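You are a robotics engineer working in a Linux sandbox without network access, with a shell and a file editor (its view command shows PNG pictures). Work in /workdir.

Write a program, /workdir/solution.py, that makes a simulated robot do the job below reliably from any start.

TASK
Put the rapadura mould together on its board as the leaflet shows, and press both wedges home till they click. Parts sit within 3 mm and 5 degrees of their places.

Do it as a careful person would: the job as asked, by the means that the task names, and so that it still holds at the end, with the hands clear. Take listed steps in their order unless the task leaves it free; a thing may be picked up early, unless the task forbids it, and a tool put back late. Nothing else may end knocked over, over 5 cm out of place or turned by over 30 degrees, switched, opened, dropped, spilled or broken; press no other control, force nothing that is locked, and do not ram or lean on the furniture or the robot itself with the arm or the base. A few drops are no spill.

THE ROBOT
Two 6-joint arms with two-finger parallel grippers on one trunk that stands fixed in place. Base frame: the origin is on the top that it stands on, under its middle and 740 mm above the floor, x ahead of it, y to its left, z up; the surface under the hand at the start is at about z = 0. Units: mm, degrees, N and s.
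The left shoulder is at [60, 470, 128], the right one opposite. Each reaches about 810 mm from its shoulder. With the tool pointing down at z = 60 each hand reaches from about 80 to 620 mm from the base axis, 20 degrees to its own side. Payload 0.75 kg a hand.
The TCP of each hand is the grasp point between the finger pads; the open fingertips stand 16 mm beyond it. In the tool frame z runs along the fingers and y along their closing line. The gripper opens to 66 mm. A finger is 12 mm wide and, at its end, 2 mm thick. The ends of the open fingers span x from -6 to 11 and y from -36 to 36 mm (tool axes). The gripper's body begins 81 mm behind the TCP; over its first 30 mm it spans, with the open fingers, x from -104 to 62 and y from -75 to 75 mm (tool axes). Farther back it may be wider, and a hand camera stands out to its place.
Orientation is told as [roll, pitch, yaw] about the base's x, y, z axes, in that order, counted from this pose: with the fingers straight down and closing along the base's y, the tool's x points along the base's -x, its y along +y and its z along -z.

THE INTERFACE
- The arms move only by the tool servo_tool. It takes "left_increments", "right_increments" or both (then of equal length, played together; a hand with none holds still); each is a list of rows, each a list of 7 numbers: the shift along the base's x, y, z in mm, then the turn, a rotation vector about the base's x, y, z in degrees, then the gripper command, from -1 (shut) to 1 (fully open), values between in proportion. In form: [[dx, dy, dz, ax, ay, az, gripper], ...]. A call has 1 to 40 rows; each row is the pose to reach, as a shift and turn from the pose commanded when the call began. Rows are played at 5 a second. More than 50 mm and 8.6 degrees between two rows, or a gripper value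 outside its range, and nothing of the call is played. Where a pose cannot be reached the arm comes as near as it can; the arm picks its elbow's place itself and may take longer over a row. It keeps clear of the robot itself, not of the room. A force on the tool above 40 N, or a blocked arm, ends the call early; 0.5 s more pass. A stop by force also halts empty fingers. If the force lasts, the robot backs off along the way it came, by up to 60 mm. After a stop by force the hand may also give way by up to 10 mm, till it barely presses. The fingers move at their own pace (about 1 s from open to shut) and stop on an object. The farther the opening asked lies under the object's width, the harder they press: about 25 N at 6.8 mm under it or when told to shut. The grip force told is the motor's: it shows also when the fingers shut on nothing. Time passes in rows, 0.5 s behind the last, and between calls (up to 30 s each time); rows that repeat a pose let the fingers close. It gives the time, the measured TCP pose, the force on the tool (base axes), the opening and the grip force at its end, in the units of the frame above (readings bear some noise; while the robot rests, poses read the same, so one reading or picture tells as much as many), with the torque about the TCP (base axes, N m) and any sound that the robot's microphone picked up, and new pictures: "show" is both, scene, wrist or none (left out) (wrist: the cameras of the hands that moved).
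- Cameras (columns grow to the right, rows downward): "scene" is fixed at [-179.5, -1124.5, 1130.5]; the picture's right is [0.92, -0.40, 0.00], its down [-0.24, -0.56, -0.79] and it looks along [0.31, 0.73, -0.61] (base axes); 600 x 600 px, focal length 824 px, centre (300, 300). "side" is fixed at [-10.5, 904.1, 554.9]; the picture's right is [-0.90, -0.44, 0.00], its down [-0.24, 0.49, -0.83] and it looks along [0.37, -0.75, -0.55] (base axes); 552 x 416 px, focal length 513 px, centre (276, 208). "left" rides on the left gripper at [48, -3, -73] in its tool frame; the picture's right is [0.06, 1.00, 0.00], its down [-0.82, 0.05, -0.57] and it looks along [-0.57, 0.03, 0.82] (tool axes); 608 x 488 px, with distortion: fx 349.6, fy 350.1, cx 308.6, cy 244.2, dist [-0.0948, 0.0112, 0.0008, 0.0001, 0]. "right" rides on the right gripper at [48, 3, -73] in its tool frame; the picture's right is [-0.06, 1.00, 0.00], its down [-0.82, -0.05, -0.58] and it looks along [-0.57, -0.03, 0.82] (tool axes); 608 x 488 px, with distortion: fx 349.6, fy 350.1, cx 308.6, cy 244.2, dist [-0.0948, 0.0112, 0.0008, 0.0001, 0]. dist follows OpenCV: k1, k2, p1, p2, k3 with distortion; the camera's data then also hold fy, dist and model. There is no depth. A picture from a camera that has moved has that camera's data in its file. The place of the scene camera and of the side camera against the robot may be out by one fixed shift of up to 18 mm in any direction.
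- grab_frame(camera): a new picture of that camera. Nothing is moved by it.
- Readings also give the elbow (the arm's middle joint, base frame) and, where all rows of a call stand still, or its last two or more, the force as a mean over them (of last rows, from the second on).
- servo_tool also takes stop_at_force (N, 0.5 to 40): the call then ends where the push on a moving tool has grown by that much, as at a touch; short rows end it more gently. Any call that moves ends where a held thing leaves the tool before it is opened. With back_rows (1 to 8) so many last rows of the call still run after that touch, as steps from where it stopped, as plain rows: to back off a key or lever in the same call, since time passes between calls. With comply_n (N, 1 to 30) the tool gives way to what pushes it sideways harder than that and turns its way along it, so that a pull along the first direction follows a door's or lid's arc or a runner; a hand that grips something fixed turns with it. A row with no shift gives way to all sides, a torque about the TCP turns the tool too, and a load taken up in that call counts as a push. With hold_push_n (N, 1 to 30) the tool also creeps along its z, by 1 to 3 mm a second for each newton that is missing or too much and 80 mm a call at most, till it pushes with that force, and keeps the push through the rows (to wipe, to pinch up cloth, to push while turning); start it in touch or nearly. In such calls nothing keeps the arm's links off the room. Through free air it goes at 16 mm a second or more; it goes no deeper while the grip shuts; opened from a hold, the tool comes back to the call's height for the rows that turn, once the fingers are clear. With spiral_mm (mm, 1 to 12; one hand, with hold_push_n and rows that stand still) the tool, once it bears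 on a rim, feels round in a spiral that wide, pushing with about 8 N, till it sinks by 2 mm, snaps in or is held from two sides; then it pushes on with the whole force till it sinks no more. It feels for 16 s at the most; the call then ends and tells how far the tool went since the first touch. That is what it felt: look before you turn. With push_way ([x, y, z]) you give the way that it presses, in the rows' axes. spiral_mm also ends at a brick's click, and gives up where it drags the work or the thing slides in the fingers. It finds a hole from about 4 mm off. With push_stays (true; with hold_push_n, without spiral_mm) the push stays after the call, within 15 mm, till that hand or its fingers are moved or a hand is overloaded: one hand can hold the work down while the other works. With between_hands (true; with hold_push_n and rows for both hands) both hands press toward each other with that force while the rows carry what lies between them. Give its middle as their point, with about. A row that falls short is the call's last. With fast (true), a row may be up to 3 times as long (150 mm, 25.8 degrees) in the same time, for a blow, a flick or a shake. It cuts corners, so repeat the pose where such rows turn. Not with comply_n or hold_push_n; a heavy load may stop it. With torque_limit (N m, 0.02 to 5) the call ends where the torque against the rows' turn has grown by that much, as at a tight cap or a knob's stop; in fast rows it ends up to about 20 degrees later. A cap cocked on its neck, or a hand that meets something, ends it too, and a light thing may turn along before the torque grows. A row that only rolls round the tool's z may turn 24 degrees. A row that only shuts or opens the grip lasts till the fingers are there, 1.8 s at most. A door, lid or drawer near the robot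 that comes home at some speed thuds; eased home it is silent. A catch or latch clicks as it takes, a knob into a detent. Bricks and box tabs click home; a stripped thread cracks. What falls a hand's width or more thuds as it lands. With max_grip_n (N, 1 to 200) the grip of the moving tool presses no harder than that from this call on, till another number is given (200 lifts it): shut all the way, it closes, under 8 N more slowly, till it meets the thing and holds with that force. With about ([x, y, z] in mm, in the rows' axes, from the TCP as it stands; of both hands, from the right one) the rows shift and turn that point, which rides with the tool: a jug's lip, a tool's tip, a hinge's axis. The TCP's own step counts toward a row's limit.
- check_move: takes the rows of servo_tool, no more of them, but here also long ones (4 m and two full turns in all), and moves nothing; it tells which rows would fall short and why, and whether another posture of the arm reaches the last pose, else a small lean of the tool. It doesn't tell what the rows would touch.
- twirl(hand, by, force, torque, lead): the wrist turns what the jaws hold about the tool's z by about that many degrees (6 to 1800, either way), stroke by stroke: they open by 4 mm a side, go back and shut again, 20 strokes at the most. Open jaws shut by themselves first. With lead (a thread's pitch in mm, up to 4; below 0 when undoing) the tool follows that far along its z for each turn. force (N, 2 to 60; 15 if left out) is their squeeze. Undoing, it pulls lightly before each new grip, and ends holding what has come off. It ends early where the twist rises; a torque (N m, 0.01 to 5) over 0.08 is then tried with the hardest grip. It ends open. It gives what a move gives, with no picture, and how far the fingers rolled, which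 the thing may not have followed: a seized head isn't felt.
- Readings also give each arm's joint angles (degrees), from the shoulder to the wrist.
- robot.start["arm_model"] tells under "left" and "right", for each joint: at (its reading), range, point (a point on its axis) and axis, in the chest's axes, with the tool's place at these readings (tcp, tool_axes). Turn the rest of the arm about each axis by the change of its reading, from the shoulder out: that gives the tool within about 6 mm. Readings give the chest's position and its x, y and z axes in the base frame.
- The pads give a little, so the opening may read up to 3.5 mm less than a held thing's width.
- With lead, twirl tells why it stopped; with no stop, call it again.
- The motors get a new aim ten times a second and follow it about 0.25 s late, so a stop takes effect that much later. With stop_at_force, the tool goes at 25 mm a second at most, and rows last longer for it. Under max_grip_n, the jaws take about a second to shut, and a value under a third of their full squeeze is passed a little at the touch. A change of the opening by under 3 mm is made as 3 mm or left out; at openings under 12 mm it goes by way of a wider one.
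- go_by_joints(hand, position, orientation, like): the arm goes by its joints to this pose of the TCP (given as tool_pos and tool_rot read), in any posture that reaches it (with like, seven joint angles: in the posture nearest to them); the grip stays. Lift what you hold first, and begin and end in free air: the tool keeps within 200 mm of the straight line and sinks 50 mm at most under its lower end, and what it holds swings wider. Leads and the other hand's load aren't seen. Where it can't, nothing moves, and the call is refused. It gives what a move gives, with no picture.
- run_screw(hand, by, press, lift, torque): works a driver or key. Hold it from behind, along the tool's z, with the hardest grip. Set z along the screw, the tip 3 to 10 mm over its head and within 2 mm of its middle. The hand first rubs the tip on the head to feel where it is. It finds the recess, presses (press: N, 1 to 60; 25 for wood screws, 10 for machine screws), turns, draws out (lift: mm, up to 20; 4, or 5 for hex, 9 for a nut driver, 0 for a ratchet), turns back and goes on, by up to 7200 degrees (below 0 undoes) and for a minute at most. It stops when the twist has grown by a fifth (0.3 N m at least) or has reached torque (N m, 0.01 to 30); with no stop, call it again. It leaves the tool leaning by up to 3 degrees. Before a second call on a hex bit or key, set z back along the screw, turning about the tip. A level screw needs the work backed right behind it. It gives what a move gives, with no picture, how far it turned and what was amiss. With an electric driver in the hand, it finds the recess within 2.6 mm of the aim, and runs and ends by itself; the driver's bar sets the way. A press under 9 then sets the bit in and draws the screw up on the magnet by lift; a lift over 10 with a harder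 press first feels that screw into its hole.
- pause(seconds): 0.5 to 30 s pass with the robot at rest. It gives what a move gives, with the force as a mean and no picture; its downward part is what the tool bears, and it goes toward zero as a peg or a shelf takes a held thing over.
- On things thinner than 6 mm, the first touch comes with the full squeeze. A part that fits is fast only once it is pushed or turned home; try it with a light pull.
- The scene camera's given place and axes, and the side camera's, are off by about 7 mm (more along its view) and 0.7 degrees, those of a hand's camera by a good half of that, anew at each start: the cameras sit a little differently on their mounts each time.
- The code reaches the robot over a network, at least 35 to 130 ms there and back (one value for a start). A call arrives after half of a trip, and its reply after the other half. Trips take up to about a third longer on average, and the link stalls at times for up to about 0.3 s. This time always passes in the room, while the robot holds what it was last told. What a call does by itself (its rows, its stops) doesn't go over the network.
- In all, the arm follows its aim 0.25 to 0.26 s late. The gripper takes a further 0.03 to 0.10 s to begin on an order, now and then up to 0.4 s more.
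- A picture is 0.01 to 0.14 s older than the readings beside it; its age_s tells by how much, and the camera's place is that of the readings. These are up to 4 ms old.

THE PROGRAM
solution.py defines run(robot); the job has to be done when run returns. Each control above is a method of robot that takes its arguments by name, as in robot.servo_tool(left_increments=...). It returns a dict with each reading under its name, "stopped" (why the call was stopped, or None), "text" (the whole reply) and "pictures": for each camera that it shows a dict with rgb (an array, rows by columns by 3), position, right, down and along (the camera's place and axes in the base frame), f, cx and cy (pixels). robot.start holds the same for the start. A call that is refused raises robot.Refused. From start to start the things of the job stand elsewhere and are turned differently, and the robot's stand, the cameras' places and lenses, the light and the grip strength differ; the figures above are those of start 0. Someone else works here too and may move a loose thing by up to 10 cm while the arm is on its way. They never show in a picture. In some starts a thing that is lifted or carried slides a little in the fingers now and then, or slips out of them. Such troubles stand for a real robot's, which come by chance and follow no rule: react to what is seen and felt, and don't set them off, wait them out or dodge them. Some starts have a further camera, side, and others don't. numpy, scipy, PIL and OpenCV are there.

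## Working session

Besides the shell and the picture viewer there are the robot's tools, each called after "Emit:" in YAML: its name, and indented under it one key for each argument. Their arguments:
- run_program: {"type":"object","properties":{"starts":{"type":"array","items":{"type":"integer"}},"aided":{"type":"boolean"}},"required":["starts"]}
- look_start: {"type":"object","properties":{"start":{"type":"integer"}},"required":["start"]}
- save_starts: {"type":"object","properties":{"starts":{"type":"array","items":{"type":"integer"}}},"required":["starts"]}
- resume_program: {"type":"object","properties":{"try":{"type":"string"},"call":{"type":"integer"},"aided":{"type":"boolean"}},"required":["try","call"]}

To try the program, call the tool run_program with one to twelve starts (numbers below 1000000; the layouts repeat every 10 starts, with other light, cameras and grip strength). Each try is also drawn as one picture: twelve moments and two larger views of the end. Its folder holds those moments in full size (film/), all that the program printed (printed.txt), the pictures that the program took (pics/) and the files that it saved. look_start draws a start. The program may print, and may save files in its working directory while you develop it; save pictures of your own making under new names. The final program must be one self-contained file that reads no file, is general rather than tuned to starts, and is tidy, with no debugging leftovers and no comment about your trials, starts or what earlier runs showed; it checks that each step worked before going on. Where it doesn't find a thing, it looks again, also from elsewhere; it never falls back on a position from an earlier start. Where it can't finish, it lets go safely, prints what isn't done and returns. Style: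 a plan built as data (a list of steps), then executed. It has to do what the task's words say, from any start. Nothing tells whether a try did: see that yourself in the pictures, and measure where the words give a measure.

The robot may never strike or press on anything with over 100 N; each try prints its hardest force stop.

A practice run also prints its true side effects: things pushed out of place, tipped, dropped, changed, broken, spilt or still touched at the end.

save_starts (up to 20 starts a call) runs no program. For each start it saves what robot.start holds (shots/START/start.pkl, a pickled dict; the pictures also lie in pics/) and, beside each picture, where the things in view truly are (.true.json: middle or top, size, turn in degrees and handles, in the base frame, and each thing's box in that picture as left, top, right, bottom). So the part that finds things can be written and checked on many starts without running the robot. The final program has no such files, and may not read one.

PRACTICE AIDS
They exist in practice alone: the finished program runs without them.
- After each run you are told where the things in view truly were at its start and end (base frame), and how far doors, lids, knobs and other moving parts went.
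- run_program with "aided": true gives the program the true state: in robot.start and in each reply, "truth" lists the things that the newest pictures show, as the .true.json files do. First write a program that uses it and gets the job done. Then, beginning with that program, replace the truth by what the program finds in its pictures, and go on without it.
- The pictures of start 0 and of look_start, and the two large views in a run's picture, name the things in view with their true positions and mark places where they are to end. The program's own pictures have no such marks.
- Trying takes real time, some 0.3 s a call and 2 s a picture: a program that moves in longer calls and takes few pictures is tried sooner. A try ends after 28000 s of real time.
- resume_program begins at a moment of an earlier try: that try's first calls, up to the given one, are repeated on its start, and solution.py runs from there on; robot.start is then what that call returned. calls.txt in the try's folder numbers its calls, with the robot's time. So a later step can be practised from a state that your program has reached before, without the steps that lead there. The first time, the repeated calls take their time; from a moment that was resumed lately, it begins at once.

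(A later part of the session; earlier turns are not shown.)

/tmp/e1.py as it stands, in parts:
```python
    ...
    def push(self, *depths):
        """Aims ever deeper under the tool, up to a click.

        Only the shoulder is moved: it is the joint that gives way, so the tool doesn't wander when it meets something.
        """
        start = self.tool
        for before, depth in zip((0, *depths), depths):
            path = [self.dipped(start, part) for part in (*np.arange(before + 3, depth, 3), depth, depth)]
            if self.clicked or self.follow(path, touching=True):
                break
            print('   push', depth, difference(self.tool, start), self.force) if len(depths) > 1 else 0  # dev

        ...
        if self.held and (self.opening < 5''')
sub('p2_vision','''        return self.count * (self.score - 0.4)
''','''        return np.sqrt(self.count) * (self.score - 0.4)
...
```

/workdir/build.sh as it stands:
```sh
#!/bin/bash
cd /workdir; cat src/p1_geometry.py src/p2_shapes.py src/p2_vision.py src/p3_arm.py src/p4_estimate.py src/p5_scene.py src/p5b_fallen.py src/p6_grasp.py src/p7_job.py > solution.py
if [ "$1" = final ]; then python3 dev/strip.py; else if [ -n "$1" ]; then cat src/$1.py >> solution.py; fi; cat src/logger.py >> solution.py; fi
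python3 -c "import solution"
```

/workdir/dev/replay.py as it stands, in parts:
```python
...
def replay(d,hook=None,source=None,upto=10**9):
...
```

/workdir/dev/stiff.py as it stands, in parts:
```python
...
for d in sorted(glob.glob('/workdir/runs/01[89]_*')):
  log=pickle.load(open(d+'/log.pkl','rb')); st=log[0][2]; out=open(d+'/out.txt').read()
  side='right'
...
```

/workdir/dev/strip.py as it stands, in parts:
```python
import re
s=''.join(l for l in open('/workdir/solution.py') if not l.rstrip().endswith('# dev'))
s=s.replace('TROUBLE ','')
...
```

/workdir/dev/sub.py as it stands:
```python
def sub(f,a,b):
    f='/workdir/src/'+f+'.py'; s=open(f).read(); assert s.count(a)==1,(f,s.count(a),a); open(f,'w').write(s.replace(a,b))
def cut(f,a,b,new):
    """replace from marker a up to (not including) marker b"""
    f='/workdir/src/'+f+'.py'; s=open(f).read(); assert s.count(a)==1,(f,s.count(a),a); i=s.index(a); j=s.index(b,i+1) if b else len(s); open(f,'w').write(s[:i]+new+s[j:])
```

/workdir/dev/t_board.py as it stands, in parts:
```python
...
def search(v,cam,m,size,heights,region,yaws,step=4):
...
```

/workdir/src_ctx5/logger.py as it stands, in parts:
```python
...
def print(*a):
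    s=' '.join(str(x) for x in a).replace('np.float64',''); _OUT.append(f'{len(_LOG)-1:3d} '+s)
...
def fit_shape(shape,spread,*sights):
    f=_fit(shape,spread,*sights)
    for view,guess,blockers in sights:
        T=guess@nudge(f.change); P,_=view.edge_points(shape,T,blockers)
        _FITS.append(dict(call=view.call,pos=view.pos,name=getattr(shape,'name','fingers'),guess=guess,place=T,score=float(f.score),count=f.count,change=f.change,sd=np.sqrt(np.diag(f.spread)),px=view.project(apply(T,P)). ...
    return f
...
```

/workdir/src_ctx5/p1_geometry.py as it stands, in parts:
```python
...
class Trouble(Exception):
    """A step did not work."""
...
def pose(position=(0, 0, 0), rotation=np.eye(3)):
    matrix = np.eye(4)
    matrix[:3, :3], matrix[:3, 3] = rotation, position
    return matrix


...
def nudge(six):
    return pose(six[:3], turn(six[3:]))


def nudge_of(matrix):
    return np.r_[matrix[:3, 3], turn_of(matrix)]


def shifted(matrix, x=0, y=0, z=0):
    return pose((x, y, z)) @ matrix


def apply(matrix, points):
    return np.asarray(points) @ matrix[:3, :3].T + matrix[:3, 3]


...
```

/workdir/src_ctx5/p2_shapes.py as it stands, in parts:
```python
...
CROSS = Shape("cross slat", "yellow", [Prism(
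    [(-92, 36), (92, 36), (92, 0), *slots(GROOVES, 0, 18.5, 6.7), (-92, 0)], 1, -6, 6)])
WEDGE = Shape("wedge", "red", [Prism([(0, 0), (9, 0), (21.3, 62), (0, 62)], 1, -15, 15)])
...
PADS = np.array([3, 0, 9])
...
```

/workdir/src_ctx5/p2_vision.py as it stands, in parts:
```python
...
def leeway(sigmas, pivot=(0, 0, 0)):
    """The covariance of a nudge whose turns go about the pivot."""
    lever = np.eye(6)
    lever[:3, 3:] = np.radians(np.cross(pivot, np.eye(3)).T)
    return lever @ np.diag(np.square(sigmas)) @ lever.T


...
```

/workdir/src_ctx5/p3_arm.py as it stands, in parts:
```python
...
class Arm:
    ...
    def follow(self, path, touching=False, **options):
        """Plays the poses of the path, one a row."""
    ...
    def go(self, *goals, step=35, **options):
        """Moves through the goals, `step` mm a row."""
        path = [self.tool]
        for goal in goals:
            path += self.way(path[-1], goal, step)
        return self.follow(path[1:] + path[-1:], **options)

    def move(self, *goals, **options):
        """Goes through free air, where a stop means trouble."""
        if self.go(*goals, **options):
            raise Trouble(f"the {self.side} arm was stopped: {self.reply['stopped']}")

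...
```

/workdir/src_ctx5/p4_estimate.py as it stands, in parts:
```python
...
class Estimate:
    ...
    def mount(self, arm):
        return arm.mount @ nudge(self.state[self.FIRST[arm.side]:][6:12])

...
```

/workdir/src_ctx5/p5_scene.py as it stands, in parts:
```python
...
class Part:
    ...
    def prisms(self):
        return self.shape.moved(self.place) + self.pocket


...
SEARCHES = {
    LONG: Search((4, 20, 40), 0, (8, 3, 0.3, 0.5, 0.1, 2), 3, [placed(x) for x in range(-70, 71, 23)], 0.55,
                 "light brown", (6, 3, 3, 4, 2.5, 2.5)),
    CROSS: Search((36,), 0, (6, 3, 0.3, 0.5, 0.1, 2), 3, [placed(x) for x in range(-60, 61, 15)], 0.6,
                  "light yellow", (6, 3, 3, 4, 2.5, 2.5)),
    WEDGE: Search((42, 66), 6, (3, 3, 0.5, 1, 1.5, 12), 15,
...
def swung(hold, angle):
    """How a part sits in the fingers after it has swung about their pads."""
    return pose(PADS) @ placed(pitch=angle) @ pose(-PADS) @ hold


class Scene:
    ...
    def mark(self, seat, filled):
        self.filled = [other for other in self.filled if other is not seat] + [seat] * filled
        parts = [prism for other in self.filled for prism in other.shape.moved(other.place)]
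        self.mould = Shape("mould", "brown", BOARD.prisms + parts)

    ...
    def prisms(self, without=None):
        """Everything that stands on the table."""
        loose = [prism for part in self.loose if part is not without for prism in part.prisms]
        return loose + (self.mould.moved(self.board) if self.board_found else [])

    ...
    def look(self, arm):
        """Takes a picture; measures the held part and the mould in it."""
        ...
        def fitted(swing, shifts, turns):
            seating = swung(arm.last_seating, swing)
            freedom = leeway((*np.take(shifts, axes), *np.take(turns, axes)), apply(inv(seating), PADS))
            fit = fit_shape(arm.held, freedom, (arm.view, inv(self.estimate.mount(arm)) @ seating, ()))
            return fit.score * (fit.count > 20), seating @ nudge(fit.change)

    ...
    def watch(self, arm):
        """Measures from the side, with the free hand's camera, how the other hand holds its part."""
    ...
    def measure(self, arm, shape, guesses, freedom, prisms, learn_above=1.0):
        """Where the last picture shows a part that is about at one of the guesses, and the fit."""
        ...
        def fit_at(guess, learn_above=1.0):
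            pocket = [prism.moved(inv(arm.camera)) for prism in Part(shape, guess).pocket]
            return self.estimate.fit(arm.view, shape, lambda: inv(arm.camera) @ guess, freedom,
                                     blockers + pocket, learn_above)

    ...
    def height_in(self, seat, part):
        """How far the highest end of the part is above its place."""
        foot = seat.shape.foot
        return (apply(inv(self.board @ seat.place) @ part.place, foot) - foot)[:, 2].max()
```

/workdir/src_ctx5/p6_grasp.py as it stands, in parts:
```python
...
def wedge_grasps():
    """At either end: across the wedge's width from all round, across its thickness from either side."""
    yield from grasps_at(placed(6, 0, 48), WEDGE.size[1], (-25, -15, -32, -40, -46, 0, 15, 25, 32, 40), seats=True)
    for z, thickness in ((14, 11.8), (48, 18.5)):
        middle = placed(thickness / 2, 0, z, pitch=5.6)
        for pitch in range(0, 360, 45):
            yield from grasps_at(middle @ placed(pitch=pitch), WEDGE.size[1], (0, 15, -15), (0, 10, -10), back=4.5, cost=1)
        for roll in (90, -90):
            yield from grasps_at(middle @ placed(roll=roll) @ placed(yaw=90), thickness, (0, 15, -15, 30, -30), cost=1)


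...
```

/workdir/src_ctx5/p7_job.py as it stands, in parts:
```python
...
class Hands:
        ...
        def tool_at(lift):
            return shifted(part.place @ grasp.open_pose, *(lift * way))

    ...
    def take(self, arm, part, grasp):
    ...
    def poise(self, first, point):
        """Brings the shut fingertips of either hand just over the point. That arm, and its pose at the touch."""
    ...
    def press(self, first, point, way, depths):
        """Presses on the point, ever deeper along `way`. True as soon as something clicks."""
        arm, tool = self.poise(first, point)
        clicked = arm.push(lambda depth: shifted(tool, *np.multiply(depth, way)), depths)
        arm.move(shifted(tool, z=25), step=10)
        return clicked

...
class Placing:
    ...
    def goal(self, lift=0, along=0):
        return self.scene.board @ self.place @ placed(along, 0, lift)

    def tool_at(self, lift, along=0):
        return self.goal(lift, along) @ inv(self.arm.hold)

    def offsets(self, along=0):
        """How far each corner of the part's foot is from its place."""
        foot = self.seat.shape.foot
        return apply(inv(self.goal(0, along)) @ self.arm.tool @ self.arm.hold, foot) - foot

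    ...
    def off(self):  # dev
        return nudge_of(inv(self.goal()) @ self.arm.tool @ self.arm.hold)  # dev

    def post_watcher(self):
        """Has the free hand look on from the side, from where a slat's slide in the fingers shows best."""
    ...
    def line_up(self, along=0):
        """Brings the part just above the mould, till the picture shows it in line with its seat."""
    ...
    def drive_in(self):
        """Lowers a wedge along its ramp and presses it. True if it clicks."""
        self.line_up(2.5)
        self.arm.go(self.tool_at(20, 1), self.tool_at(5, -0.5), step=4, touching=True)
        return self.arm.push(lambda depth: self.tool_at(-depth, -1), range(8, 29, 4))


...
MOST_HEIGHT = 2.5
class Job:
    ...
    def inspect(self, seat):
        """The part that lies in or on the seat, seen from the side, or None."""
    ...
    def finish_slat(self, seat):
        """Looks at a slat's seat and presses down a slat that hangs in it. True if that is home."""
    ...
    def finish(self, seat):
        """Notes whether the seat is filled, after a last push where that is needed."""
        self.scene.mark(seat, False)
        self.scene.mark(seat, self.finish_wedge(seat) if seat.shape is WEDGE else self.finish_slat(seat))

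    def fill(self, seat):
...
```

```bash
cd /workdir; python3 - <<'E'
s=open('/tmp/e1.py').read()
s=s.replace("if self.clicked or self.follow(path, touching=True):","if self.follow(path, touching=True) or self.clicked:")
s=s[:s.index("sub('p2_vision'")]
s+='''
sub('p2_vision',"""        return self.count * (self.score - 0.4)
""","""        return self.count * (self.score - 0.4)

    @property
    def merit(self):
        \\"\\"\\"Like the support, but the number of points counts less.\\"\\"\\"
        return np.sqrt(self.count) * (self.score - 0.4)
""")
sub('p5_scene',"fit_at(guess).support)","fit_at(guess).merit)")
cut('p5_scene',"        def fitted(swing, shifts, turns):","    def watch(", """        def fitted(swing, slide, shifts=(1.2, 0.3, 3), turns=(0.5, 3, 0.4)):
            seating = shifted(swung(arm.last_seating, swing), *(-slide * arm.tool[2, :3]))
            freedom = leeway((*np.take(shifts, axes), *np.take(turns, axes)), apply(inv(seating), PADS))
            fit = fit_shape(arm.held, freedom, (arm.view, inv(self.estimate.mount(arm)) @ seating, ()))
            return fit.score * (fit.count > 20), seating @ nudge(fit.change)

        still_score, still = fitted(0, 0, (0.6, 0.3, 0.6), (0.5, 0.35, 0.4))
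        for slips in ([(0, 0)], product((0, -8, 8, -15, 15, -22, 22, -30, 30), (0, 7, 14))):
            score, slid = max((fitted(*slip) for slip in slips), key=lambda pair: pair[0])
            if score > still_score + 0.05 or still_score < 0.5: print('      still', round(still_score, 2), 'slid', round(score, 2), nudge_of(inv(arm.last_seating) @ slid))  # dev
            if score > max(still_score + 0.08, 0.55):
                arm.hold = arm.last_seating = slid
            elif still_score > 0.5:
                arm.hold = still
            if max(score, still_score) > 0.65:
                break

""")
cut('p5_scene',"        shape, search = part.shape, SEARCHES[part.shape]\\n        if part.stands:","        guesses = [part.place] +", """        shape, search = part.shape, SEARCHES[part.shape]
        mistakes = [pose(sign * 7 * axis) for axis in np.eye(3)[:2 if part.stands else 3] for sign in (1, -1)]
        freedom = leeway(search.lying_sigmas, shape.middle)
        if part.stands:
            freedom = leeway(np.minimum(search.sigmas, 5 if first else 2), shape.middle * (1, 1, 0))
            mistakes = mistakes if shape is WEDGE else search.mistakes
""")
cut('p5_scene',"        pitch = 4 if seat.shape is WEDGE","    def height_in", """        sigmas = (1.5, 2.5, 3, 2.5, 4, 0.7) if seat.shape is WEDGE else (1.5, 1, 3, 2.5, 1.5, 0.7)
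        guesses = [shifted(goal, z=lift) for lift in np.arange(0, seat.entry + 1, 9)]
        place, fit = self.measure(arm, seat.shape, guesses, leeway(sigmas), self.prisms())
        print('     in seat', round(fit.score, 2), fit.count, nudge_of(inv(goal) @ place))  # dev
        return Part(seat.shape, place) if fit.score > 0.57 else None

""")
cut('p7_job',"    def press(self, first","    def slide_clear", """    def press(self, first, point):
        arm, tool = self.poise(first, point)
        arm.push(20)
        arm.move(shifted(tool, z=25), step=10)

""")
cut('p7_job',"    def ease_in(self):","        mould = self.scene.mould", """    def hover(self, along):
        \\"\\"\\"Brings the part a little above where the fit gets tight, so that a push takes it there.\\"\\"\\"
        arm = self.arm
        for _ in range(5):
            arm.go(arm.dipped(self.tool_at(self.seat.gate, along), -HOVER), step=4, touching=True)
            print('   hover', along, round(self.miss(along, arm.dipped(arm.tool, self.offsets()[:, 2].mean() - self.seat.gate)), 2), self.off(), arm.force)  # dev
            if self.miss(along, arm.dipped(arm.tool, self.offsets()[:, 2].mean() - self.seat.gate)) < 1:
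                break

    def ease_in(self):
        \\"\\"\\"Lowers a slat; where it stands on an edge, lifts it and tries a little further along.\\"\\"\\"
        arm, gate = self.arm, self.seat.gate
        if self.seat.shape is CROSS:
            self.post_watcher()
        self.line_up()
        for along in (0, 1, -1, 2, -2, 3, -3):
            self.hover(along)
            arm.push(HOVER + 7.5)
            self.look()
            print('   peck ', along, self.off(), arm.force, self.offsets()[:, 2].max().round(1))  # dev
            if self.offsets()[:, 2].max() < gate - 2:
                break
        else:
            raise Trouble(f"the {self.seat.shape.name} does not go into its seat")
""")
cut('p7_job',"    def drive_in(self):","# ------", """    def drive_in(self):
        \\"\\"\\"Lowers a wedge along its ramp and presses it. Where it doesn't click, lifts it and tries again.\\"\\"\\"
        for along in (0.5, 2, -1):
            self.line_up(2.5)
            self.arm.go(self.tool_at(20, 1.5), step=4, touching=True)
            self.hover(along)
            self.arm.push(*range(12, 41, 4))
            if self.arm.clicked:
                break


""")
cut('p7_job',"    def offsets(self, along=0):","    def off(self)", """    def offsets(self, along=0, tool=None):
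        \\"\\"\\"How far each corner of the part's foot is from its place.\\"\\"\\"
        foot, tool = self.seat.shape.foot, self.arm.tool if tool is None else tool
        return apply(inv(self.goal(0, along)) @ tool @ self.arm.hold, foot) - foot

    def miss(self, along, tool=None):
        \\"\\"\\"The sideways error, as a share of what the seat forgives.\\"\\"\\"
        return norm(self.offsets(along, tool)[:, :2] / self.seat.slack, axis=1).max()

""")
sub('p7_job',"SAFE_HEIGHT = 145","SAFE_HEIGHT, HOVER = 145, 4.5")
cut('p7_job',"    def finish_slat(self, seat):","    def fill(", """    def finish(self, seat):
        \\"\\"\\"Notes whether the seat is filled: by a wedge that has clicked, or by a slat that is seen to be down.\\"\\"\\"
        scene, is_wedge = self.scene, seat.shape is WEDGE
        scene.mark(seat, is_wedge and self.right.clicked)
        if seat in scene.filled:
            self.right.clicked = False
            return
        part = self.inspect(seat)
        if part and MOST_HEIGHT < scene.height_in(seat, part) < seat.gate - 2:
            self.hands.press(self.left, apply(part.place, (0, 0, seat.shape.high[2])))
            part = self.inspect(seat)
        if part and (is_wedge or scene.height_in(seat, part) > MOST_HEIGHT):
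            scene.loose.append(part)
        elif part:
            scene.mark(seat, True)

""")
sub('p7_job',"""            scene.mark(seat, placing.drive_in())
""","""            placing.drive_in()
""")
sub('p7_job',"""        if seat not in scene.filled:
            self.finish(seat)
        if seat not""","""        self.finish(seat)
        if seat not""")
'''
exec(s)
E
sed -i 's/placed(6, 0, 48)/placed(7, 0, 48)/' src/p6_grasp.py; grep -n "placed(.*48" src_ctx4/p6_grasp.py; ./build.sh; cat dev/replay.py
```

```text
"""Replays a logged run through its own solution.py; hook(S) may patch the module first."""
from lib import *
import types,tempfile
class Out(Exception): pass
def replay(d,hook=None,source=None,upto=10**9):
    log=load_log(d); S=types.ModuleType('S'); sys.modules['S']=S
    exec(compile(open(source or d+'/solution.py').read(),'sol','exec'),S.__dict__)
    class R:
        start=log[0][2]; Refused=type('Refused',(Exception,),{}); k=0
        def __getattr__(s,name):
            def call(**kw):
                R.k+=1
                if R.k>=min(len(log),upto) or log[R.k][0]!=name: raise Out(f'{R.k} {name}')
                return log[R.k][2]
            return call
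    S.R=R; S.LOG=log
    if hook: hook(S)
    here=os.getcwd(); os.chdir(tempfile.mkdtemp())
    try: S.run(R())
    finally: os.chdir(here)
    return S
```

```bash
cd /workdir; sed -i 's/placed(7, 0, 48)/placed(6, 0, 48)/' src/p6_grasp.py; ./build.sh; cd dev; cat > t_spot.py <<'E'
from replay import *
import re
from multiprocessing import Pool
def one(d):
    old=[l for l in open(d+'/out.txt') if 'found' in l][:3]; upto=int(old[-1].split()[0])+2
    S=replay(d,source='/workdir/solution.py',upto=upto)
    new=[l for l in S._OUT if 'found' in l][:3]
    f=lambda L: re.sub(r'[()\[\]]|\.0','',' '.join(l.strip() for l in L))
    return d[-11:]+(' same' if f(old)==f(new) else '\n  '+f(old)+'\n  '+f(new))
for r in Pool(2).imap(one,sorted(glob.glob('/workdir/runs/019*'))): print(r)
E
time python3 t_spot.py
```

```text
  File "sol", line 672, in settle
  File "sol", line 645, in go
  File "sol", line 599, in follow
  File "sol", line 609, in send
  File "sol", line 1865, in call
  File "/workdir/dev/replay.py", line 13, in call
    if R.k>=min(len(log),upto) or log[R.k][0]!=name: raise Out(f'{R.k} {name}')
                                                     ^^^^^^^^^^^^^^^^^^^^^^^^^^
replay.Out: 23 servo_tool


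  File "sol", line 672, in settle
  File "sol", line 645, in go
  File "sol", line 599, in follow
  File "sol", line 609, in send
  File "sol", line 1865, in call
  File "/workdir/dev/replay.py", line 13, in call
    if R.k>=min(len(log),upto) or log[R.k][0]!=name: raise Out(f'{R.k} {name}')
                                                     ^^^^^^^^^^^^^^^^^^^^^^^^^^
replay.Out: 23 servo_tool


  File "sol", line 672, in settle
  File "sol", line 645, in go
  File "sol", line 599, in follow
  File "sol", line 609, in send
  File "sol", line 1865, in call
  File "/workdir/dev/replay.py", line 13, in call
    if R.k>=min(len(log),upto) or log[R.k][0]!=name: raise Out(f'{R.k} {name}')
                                                     ^^^^^^^^^^^^^^^^^^^^^^^^^^
replay.Out: 24 servo_tool


  File "sol", line 672, in settle
  File "sol", line 645, in go
  File "sol", line 599, in follow
  File "sol", line 609, in send
  File "sol", line 1865, in call
  File "/workdir/dev/replay.py", line 13, in call
    if R.k>=min(len(log),upto) or log[R.k][0]!=name: raise Out(f'{R.k} {name}')
                                                     ^^^^^^^^^^^^^^^^^^^^^^^^^^
replay.Out: 23 servo_tool


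  File "sol", line 672, in settle
  File "sol", line 645, in go
  File "sol", line 599, in follow
  File "sol", line 609, in send
  File "sol", line 1865, in call
  File "/workdir/dev/replay.py", line 13, in call
    if R.k>=min(len(log),upto) or log[R.k][0]!=name: raise Out(f'{R.k} {name}')
                                                     ^^^^^^^^^^^^^^^^^^^^^^^^^^
replay.Out: 23 servo_tool


  File "sol", line 672, in settle
  File "sol", line 645, in go
  File "sol", line 599, in follow
  File "sol", line 609, in send
  File "sol", line 1865, in call
  File "/workdir/dev/replay.py", line 13, in call
    if R.k>=min(len(log),upto) or log[R.k][0]!=name: raise Out(f'{R.k} {name}')
                                                     ^^^^^^^^^^^^^^^^^^^^^^^^^^
replay.Out: 21 servo_tool

019_start30 same
019_start38 same
019_start43 same
019_start63 same
019_start64
  15   found wedge 472, -10, 37, -107, 456, -61, 37, -107 19   found cross slat 393, -197, 18, 108, 273, -156, 18, 95, 170, -99, 18, 109, 100, -75, 18, 88 22   found long slat 375, 452, 21, 2, 342, 542, 21, 11, 330, 355, 21, 5
  15   found wedge 472, -10, 37, -107, 456, -61, 37, -107 19   found cross slat 393, -197, 18, 108, 273, -156, 18, 95, 170, -99, 18, 109, 100, -75, 18, 88 22   found long slat 375, 452, 21, 2, 342, 542, 21, 11, 327, 355, 21, 5
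019_start65
  15   found wedge 461, -149, 37, -93, 464, -95, 37, -93 19   found cross slat 293, -143, 18, 100, 241, -135, 18, 92, 192, -145, 18, 97, 113, -144, 18, 90 22   found long slat 394, 521, 20, 178, 323, 375, 20, 165, 399, 463, 20, -1
  15   found wedge 461, -149, 37, -93, 464, -95, 37, -93 19   found cross slat 293, -143, 18, 100, 241, -135, 18, 92, 192, -145, 18, 97, 113, -144, 18, 90 22   found long slat 397, 521, 20, 177, 323, 375, 20, 165, 399, 463, 20, -1
019_start66
  14   found wedge 554, -99, 37, -125, 524, -144, 37, -125 18   found cross slat 438, -167, 18, 96, 279, -155, 18, 94, 224, -161, 18, 86, 129, -107, 18, 52 21   found long slat 351, 523, 21, 168, 367, 444, 21, 0, 347, 377, 21, 3
  14   found wedge 554, -99, 37, -125, 524, -144, 37, -125 18   found cross slat 438, -167, 18, 96, 279, -155, 18, 94, 224, -161, 18, 86, 129, -107, 18, 52 21   found long slat 348, 524, 21, 168, 367, 444, 21, 0, 347, 377, 21, 3
019_start67
  14   found wedge 469, -98, 37, -109, 484, -46, 37, -108 18   found cross slat 396, -136, 18, 102, 330, -130, 18, 89, 255, -134, 18, 100, 166, -29, 18, 99 21   found long slat 348, 516, 21, 11, 325, 379, 21, 0, 300, 438, 21, 177
  14   found wedge 469, -98, 37, -109, 484, -46, 37, -108 18   found cross slat 396, -136, 18, 102, 330, -130, 18, 89, 255, -134, 18, 100, 166, -29, 18, 99 21   found long slat 348, 516, 21, 11, 321, 379, 21, 1, 300, 438, 21, 177
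019_start68 same
019_start69 same
019_start70 same
019_start71 same
real	0m36.158s
user	1m8.047s
sys	0m1.682s
```

Emit:
run_program:
  starts: [64,66,67,69,70,43,38,72,73,75]
  aided: true

```text
start 64: the program ran to its end; ended at 896 s after 567 calls; force stops 0; side effects: none; picture: runs/020_start64/film.png
truly, at the start (base frame, mm): long slat middle [328.0, 357.0, 21.0], turned 5.0 degrees; long slat middle [376.0, 453.0, 21.0], turned 2.0 degrees; long slat middle [341.0, 543.0, 21.0], turned 11.0 degrees; cross slat middle [98.0, -71.0, 18.0], turned -92.0 degrees; cross slat middle [168.0, -96.0, 18.0], turned -71.0 degrees; cross slat middle [272.0, -154.0, 18.0], turned -85.0 degrees; cross slat middle [392.0, -194.0, 18.0], turned -72.0 degrees; wedge middle [471.0, -8.0, 37.0], turned -108.0 degrees; wedge middle [454.0, -59.0, 37.0], turned -108.0 degrees; wedge holder middle [465.0, -28.0, 11.0], turned -108.0 degrees; leaflet middle [638.0, 197.0, 133.0], turned -93.0 degrees
truly, at the end (base frame, mm): long slat middle [386.0, 151.0, 46.0], turned 90.0 degrees; long slat middle [320.0, 151.0, 46.0], turned -90.0 degrees; long slat middle [253.0, 151.0, 46.0], turned -90.0 degrees; cross slat middle [319.0, 256.0, 48.0], turned 0.0 degrees; cross slat middle [320.0, 45.0, 48.0], turned 0.0 degrees; cross slat middle [320.0, 186.0, 48.0], turned -180.0 degrees; cross slat middle [319.0, 116.0, 48.0], turned 0.0 degrees; wedge middle [353.0, 27.0, 61.0], turned -90.0 degrees; wedge middle [287.0, 27.0, 61.0], turned -90.0 degrees; rapadura block middle [658.0, -385.0, 51.0], turned -82.0 degrees
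566 clear the hands
567 The mould is together, and both wedges have clicked.

start 66: the program ran to its end; ended at 598 s after 405 calls; force stops 0; side effects: none; picture: runs/020_start66/film.png
truly, at the start (base frame, mm): long slat middle [354.0, 375.0, 21.0], turned 3.0 degrees; long slat middle [374.0, 442.0, 21.0], turned -1.0 degrees; long slat middle [358.0, 521.0, 21.0], turned -13.0 degrees; cross slat middle [131.0, -106.0, 18.0], turned -128.0 degrees; cross slat middle [225.0, -160.0, 18.0], turned -95.0 degrees; cross slat middle [440.0, -170.0, 18.0], turned -85.0 degrees; cross slat middle [281.0, -155.0, 18.0], turned -87.0 degrees; wedge middle [555.0, -104.0, 37.0], turned -126.0 degrees; wedge middle [524.0, -148.0, 37.0], turned -126.0 degrees; wedge holder middle [543.0, -122.0, 11.0], turned -126.0 degrees; leaflet middle [637.0, 172.0, 133.0], turned -94.0 degrees
truly, at the end (base frame, mm): long slat middle [320.0, 151.0, 46.0], turned 90.0 degrees; long slat middle [254.0, 151.0, 46.0], turned -90.0 degrees; long slat middle [386.0, 151.0, 46.0], turned -90.0 degrees; cross slat middle [320.0, 46.0, 48.0], turned 0.0 degrees; cross slat middle [320.0, 185.0, 48.0], turned 180.0 degrees; cross slat middle [319.0, 255.0, 48.0], turned 0.0 degrees; cross slat middle [320.0, 115.0, 48.0], turned 180.0 degrees; wedge middle [353.0, 27.0, 61.0], turned -90.0 degrees; wedge middle [287.0, 27.0, 61.0], turned -90.0 degrees; rapadura block middle [658.0, -385.0, 51.0], turned -82.0 degrees
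404 clear the hands
405 The mould is together, and both wedges have clicked.

start 67: the program ran to its end; ended at 503 s after 348 calls; force stops 0; side effects: none; picture: runs/020_start67/film.png
truly, at the start (base frame, mm): long slat middle [331.0, 375.0, 21.0], turned 0.0 degrees; long slat middle [310.0, 434.0, 21.0], turned -3.0 degrees; long slat middle [357.0, 512.0, 21.0], turned 11.0 degrees; cross slat middle [170.0, -33.0, 18.0], turned -81.0 degrees; cross slat middle [258.0, -138.0, 18.0], turned -81.0 degrees; cross slat middle [333.0, -135.0, 18.0], turned -91.0 degrees; cross slat middle [400.0, -141.0, 18.0], turned -78.0 degrees; wedge middle [488.0, -53.0, 37.0], turned -109.0 degrees; wedge middle [471.0, -104.0, 37.0], turned -109.0 degrees; rapadura block middle [658.0, -385.0, 51.0], turned -82.0 degrees; rapadura block middle [655.0, -420.0, 17.0], turned -93.0 degrees; rapadura block middle [660.0, -350.0, 17.0], turned -86.0 degrees; leaflet middle [618.0, 242.0, 133.0], turned -94.0 degrees; wedge holder middle [481.0, -73.0, 11.0], turned -109.0 degrees
truly, at the end (base frame, mm): long slat middle [320.0, 150.0, 46.0], turned -90.0 degrees; long slat middle [386.0, 150.0, 46.0], turned -90.0 degrees; long slat middle [253.0, 149.0, 46.0], turned -90.0 degrees; cross slat middle [319.0, 255.0, 48.0], turned 0.0 degrees; cross slat middle [320.0, 185.0, 48.0], turned -180.0 degrees; cross slat middle [319.0, 114.0, 48.0], turned -180.0 degrees; cross slat middle [320.0, 45.0, 48.0], turned 0.0 degrees; wedge middle [353.0, 27.0, 61.0], turned -90.0 degrees; wedge middle [287.0, 27.0, 61.0], turned -90.0 degrees; leaflet middle [618.0, 242.0, 133.0], turned -94.0 degrees; rapadura block middle [658.0, -385.0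, 51.0], turned -82.0 degrees
347 clear the hands
348 The mould is together, and both wedges have clicked.

start 69: the program ran to its end; ended at 624 s after 413 calls; force stops 0; side effects: none; picture: runs/020_start69/film.png
truly, at the start (base frame, mm): long slat middle [345.0, 361.0, 21.0], turned -4.0 degrees; long slat middle [309.0, 433.0, 21.0], turned -11.0 degrees; long slat middle [400.0, 531.0, 21.0], turned -3.0 degrees; cross slat middle [127.0, -67.0, 18.0], turned -72.0 degrees; cross slat middle [253.0, -155.0, 18.0], turned -88.0 degrees; cross slat middle [212.0, -152.0, 18.0], turned -88.0 degrees; cross slat middle [468.0, -107.0, 18.0], turned -110.0 degrees; wedge middle [550.0, -64.0, 37.0], turned -83.0 degrees; wedge middle [557.0, -117.0, 37.0], turned -83.0 degrees; leaflet middle [626.0, 218.0, 133.0], turned -85.0 degrees; rapadura block middle [658.0, -385.0, 51.0], turned -82.0 degrees; rapadura block middle [655.0, -420.0, 17.0], turned -93.0 degrees; rapadura block middle [660.0, -350.0, 17.0], turned -86.0 degrees
truly, at the end (base frame, mm): long slat middle [319.0, 151.0, 46.0], turned -90.0 degrees; long slat middle [385.0, 151.0, 46.0], turned -90.0 degrees; long slat middle [253.0, 151.0, 46.0], turned -90.0 degrees; cross slat middle [319.0, 255.0, 48.0], turned 0.0 degrees; cross slat middle [320.0, 186.0, 48.0], turned 180.0 degrees; cross slat middle [320.0, 46.0, 48.0], turned 0.0 degrees; cross slat middle [320.0, 116.0, 48.0], turned 180.0 degrees; wedge middle [353.0, 27.0, 61.0], turned -90.0 degrees; wedge middle [287.0, 27.0, 61.0], turned -90.0 degrees; rapadura block middle [658.0, -385.0, 51.0], turned -82.0 degrees; leaflet middle [626.0, 218.0, 133.0], turned -85.0 degrees; rapadura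 block middle [655.0, -420.0, 17.0], turned -93.0 degrees
412 clear the hands
413 The mould is together, and both wedges have clicked.

start 70: the program ran to its end; ended at 522 s after 338 calls; force stops 0; side effects: none; picture: runs/020_start70/film.png
truly, at the start (base frame, mm): long slat middle [391.0, 372.0, 21.0], turned -13.0 degrees; long slat middle [352.0, 455.0, 21.0], turned -6.0 degrees; long slat middle [444.0, 538.0, 21.0], turned 13.0 degrees; cross slat middle [191.0, -52.0, 18.0], turned -72.0 degrees; cross slat middle [281.0, -154.0, 18.0], turned -94.0 degrees; cross slat middle [357.0, -166.0, 18.0], turned -92.0 degrees; cross slat middle [409.0, -197.0, 18.0], turned -102.0 degrees; wedge middle [493.0, -91.0, 37.0], turned -86.0 degrees; wedge middle [497.0, -145.0, 37.0], turned -86.0 degrees; wedge holder middle [495.0, -112.0, 11.0], turned -86.0 degrees; leaflet middle [687.0, 148.0, 133.0], turned -86.0 degrees
truly, at the end (base frame, mm): long slat middle [436.0, 151.0, 46.0], turned -90.0 degrees; long slat middle [370.0, 151.0, 46.0], turned -90.0 degrees; long slat middle [304.0, 150.0, 46.0], turned -90.0 degrees; cross slat middle [370.0, 46.0, 48.0], turned 0.0 degrees; cross slat middle [370.0, 186.0, 48.0], turned 180.0 degrees; cross slat middle [370.0, 116.0, 48.0], turned 0.0 degrees; cross slat middle [371.0, 255.0, 48.0], turned -180.0 degrees; wedge middle [337.0, 27.0, 61.0], turned -90.0 degrees; wedge middle [403.0, 27.0, 61.0], turned -90.0 degrees; wedge holder middle [495.0, -112.0, 11.0], turned -85.0 degrees
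337 clear the hands
338 The mould is together, and both wedges have clicked.

start 43: the program ran to its end; ended at 902 s after 622 calls; force stops 0; side effects: none; picture: runs/020_start43/film.png
truly, at the start (base frame, mm): long slat middle [328.0, 348.0, 21.0], turned -1.0 degrees; long slat middle [459.0, 423.0, 21.0], turned 8.0 degrees; long slat middle [437.0, 539.0, 21.0], turned 10.0 degrees; cross slat middle [211.0, -189.0, 18.0], turned -114.0 degrees; cross slat middle [337.0, -159.0, 18.0], turned -80.0 degrees; cross slat middle [409.0, -191.0, 18.0], turned -91.0 degrees; cross slat middle [461.0, -138.0, 18.0], turned -87.0 degrees; wedge middle [520.0, -37.0, 37.0], turned -99.0 degrees; wedge middle [512.0, -90.0, 37.0], turned -99.0 degrees; wedge holder middle [517.0, -58.0, 11.0], turned -99.0 degrees; leaflet middle [694.0, 76.0, 133.0], turned -95.0 degrees
truly, at the end (base frame, mm): long slat middle [370.0, 151.0, 46.0], turned 90.0 degrees; long slat middle [436.0, 151.0, 46.0], turned -90.0 degrees; long slat middle [304.0, 151.0, 46.0], turned 90.0 degrees; cross slat middle [370.0, 115.0, 48.0], turned 180.0 degrees; cross slat middle [370.0, 186.0, 48.0], turned 0.0 degrees; cross slat middle [370.0, 256.0, 48.0], turned -180.0 degrees; cross slat middle [369.0, 46.0, 48.0], turned 0.0 degrees; wedge middle [403.0, 27.0, 61.0], turned -90.0 degrees; wedge middle [337.0, 27.0, 61.0], turned -90.0 degrees
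621 clear the hands
622 The mould is together, and both wedges have clicked.

start 38: the program ran to its end; ended at 520 s after 365 calls; force stops 0; side effects: none; picture: runs/020_start38/film.png
truly, at the start (base frame, mm): long slat middle [311.0, 364.0, 21.0], turned 6.0 degrees; long slat middle [341.0, 437.0, 21.0], turned 0.0 degrees; long slat middle [337.0, 478.0, 21.0], turned 3.0 degrees; cross slat middle [113.0, -137.0, 18.0], turned -103.0 degrees; cross slat middle [181.0, -157.0, 18.0], turned -100.0 degrees; cross slat middle [268.0, -139.0, 18.0], turned -70.0 degrees; cross slat middle [395.0, -161.0, 18.0], turned -60.0 degrees; wedge middle [524.0, -97.0, 37.0], turned -91.0 degrees; wedge middle [523.0, -151.0, 37.0], turned -91.0 degrees; wedge holder middle [523.0, -118.0, 11.0], turned -91.0 degrees; leaflet middle [622.0, 192.0, 133.0], turned -91.0 degrees
truly, at the end (base frame, mm): long slat middle [386.0, 151.0, 46.0], turned 90.0 degrees; long slat middle [320.0, 151.0, 46.0], turned -90.0 degrees; long slat middle [253.0, 151.0, 46.0], turned -90.0 degrees; cross slat middle [319.0, 256.0, 48.0], turned 180.0 degrees; cross slat middle [320.0, 115.0, 48.0], turned -180.0 degrees; cross slat middle [319.0, 185.0, 48.0], turned 0.0 degrees; cross slat middle [319.0, 46.0, 48.0], turned 0.0 degrees; wedge middle [353.0, 27.0, 61.0], turned -90.0 degrees; wedge middle [287.0, 27.0, 61.0], turned -90.0 degrees; rapadura block middle [658.0, -385.0, 51.0], turned -82.0 degrees; wedge holder middle [523.0, -118.0, 11.0], turned -91.0 degrees
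364 clear the hands
365 The mould is together, and both wedges have clicked.

start 72: the program ran to its end; ended at 489 s after 327 calls; force stops 0; side effects: none; picture: runs/020_start72/film.png
truly, at the start (base frame, mm): long slat middle [341.0, 362.0, 21.0], turned 3.0 degrees; long slat middle [455.0, 434.0, 21.0], turned -13.0 degrees; long slat middle [402.0, 539.0, 21.0], turned -9.0 degrees; cross slat middle [165.0, -191.0, 18.0], turned -91.0 degrees; cross slat middle [253.0, -165.0, 18.0], turned -103.0 degrees; cross slat middle [316.0, -138.0, 18.0], turned -87.0 degrees; cross slat middle [429.0, -132.0, 18.0], turned -81.0 degrees; wedge middle [507.0, -131.0, 37.0], turned -94.0 degrees; wedge middle [503.0, -185.0, 37.0], turned -94.0 degrees; wedge holder middle [505.0, -153.0, 11.0], turned -94.0 degrees; leaflet middle [620.0, 141.0, 133.0], turned -93.0 degrees
truly, at the end (base frame, mm): long slat middle [254.0, 150.0, 46.0], turned 90.0 degrees; long slat middle [386.0, 150.0, 46.0], turned -90.0 degrees; long slat middle [320.0, 150.0, 46.0], turned -90.0 degrees; cross slat middle [319.0, 255.0, 48.0], turned 180.0 degrees; cross slat middle [319.0, 116.0, 48.0], turned 180.0 degrees; cross slat middle [320.0, 185.0, 48.0], turned 0.0 degrees; cross slat middle [319.0, 45.0, 48.0], turned 0.0 degrees; wedge middle [353.0, 27.0, 61.0], turned -90.0 degrees; wedge middle [287.0, 27.0, 61.0], turned -90.0 degrees; wedge holder middle [505.0, -153.0, 11.0], turned -94.0 degrees; rapadura block middle [658.0, -385.0, 51.0], turned -82.0 degrees; rapadura block middle [655.0, -420.0, 17.0], turned -93.0 degrees
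326 clear the hands
327 The mould is together, and both wedges have clicked.

start 73: the program ran to its end; ended at 542 s after 375 calls; force stops 0; side effects: none; picture: runs/020_start73/film.png
truly, at the start (base frame, mm): long slat middle [328.0, 348.0, 21.0], turned -1.0 degrees; long slat middle [459.0, 423.0, 21.0], turned 8.0 degrees; long slat middle [437.0, 539.0, 21.0], turned 10.0 degrees; cross slat middle [211.0, -189.0, 18.0], turned -114.0 degrees; cross slat middle [337.0, -159.0, 18.0], turned -80.0 degrees; cross slat middle [409.0, -191.0, 18.0], turned -91.0 degrees; cross slat middle [461.0, -138.0, 18.0], turned -87.0 degrees; wedge middle [520.0, -36.0, 37.0], turned -99.0 degrees; wedge middle [512.0, -90.0, 37.0], turned -99.0 degrees; wedge holder middle [517.0, -58.0, 11.0], turned -99.0 degrees; leaflet middle [694.0, 76.0, 133.0], turned -95.0 degrees
truly, at the end (base frame, mm): long slat middle [304.0, 150.0, 46.0], turned 90.0 degrees; long slat middle [436.0, 150.0, 46.0], turned -90.0 degrees; long slat middle [370.0, 150.0, 46.0], turned -90.0 degrees; cross slat middle [371.0, 115.0, 48.0], turned -180.0 degrees; cross slat middle [370.0, 185.0, 48.0], turned 0.0 degrees; cross slat middle [369.0, 255.0, 48.0], turned 180.0 degrees; cross slat middle [371.0, 45.0, 48.0], turned 0.0 degrees; wedge middle [403.0, 27.0, 61.0], turned -90.0 degrees; wedge middle [337.0, 27.0, 61.0], turned -90.0 degrees
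374 clear the hands
375 The mould is together, and both wedges have clicked.

start 75: the program ran to its end; ended at 1075 s after 666 calls; force stops 0; side effects: none; picture: runs/020_start75/film.png
truly, at the start (base frame, mm): long slat middle [322.0, 376.0, 21.0], turned -14.0 degrees; long slat middle [395.0, 465.0, 21.0], turned -1.0 degrees; long slat middle [393.0, 523.0, 21.0], turned -2.0 degrees; cross slat middle [113.0, -142.0, 18.0], turned -90.0 degrees; cross slat middle [191.0, -143.0, 18.0], turned -83.0 degrees; cross slat middle [242.0, -133.0, 18.0], turned -88.0 degrees; cross slat middle [294.0, -141.0, 18.0], turned -80.0 degrees; wedge middle [463.0, -91.0, 37.0], turned -92.0 degrees; wedge middle [461.0, -145.0, 37.0], turned -92.0 degrees; wedge holder middle [462.0, -113.0, 11.0], turned -92.0 degrees; leaflet middle [657.0, 151.0, 133.0], turned -92.0 degrees
truly, at the end (base frame, mm): long slat middle [387.0, 150.0, 46.0], turned -90.0 degrees; long slat middle [255.0, 151.0, 46.0], turned -90.0 degrees; long slat middle [321.0, 151.0, 46.0], turned -90.0 degrees; cross slat middle [321.0, 255.0, 48.0], turned 0.0 degrees; cross slat middle [321.0, 46.0, 48.0], turned 0.0 degrees; cross slat middle [320.0, 185.0, 48.0], turned 180.0 degrees; cross slat middle [320.0, 115.0, 48.0], turned 180.0 degrees; wedge middle [243.0, -310.0, 11.0], turned -90.0 degrees; wedge middle [304.0, -289.0, 11.0], turned 90.0 degrees; wedge holder middle [463.0, -111.0, 11.0], turned -92.0 degrees; rapadura block middle [658.0, -385.0, 51.0], turned -82.0 degrees; rapadura block middle [655.0, -420.0, 17.0], turned -93.0 degrees
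648 press wedge 1 home: TROUBLE the wedge is not where it was
666 Not done: press wedge 1 home; press wedge 2 home; clear the hands
```

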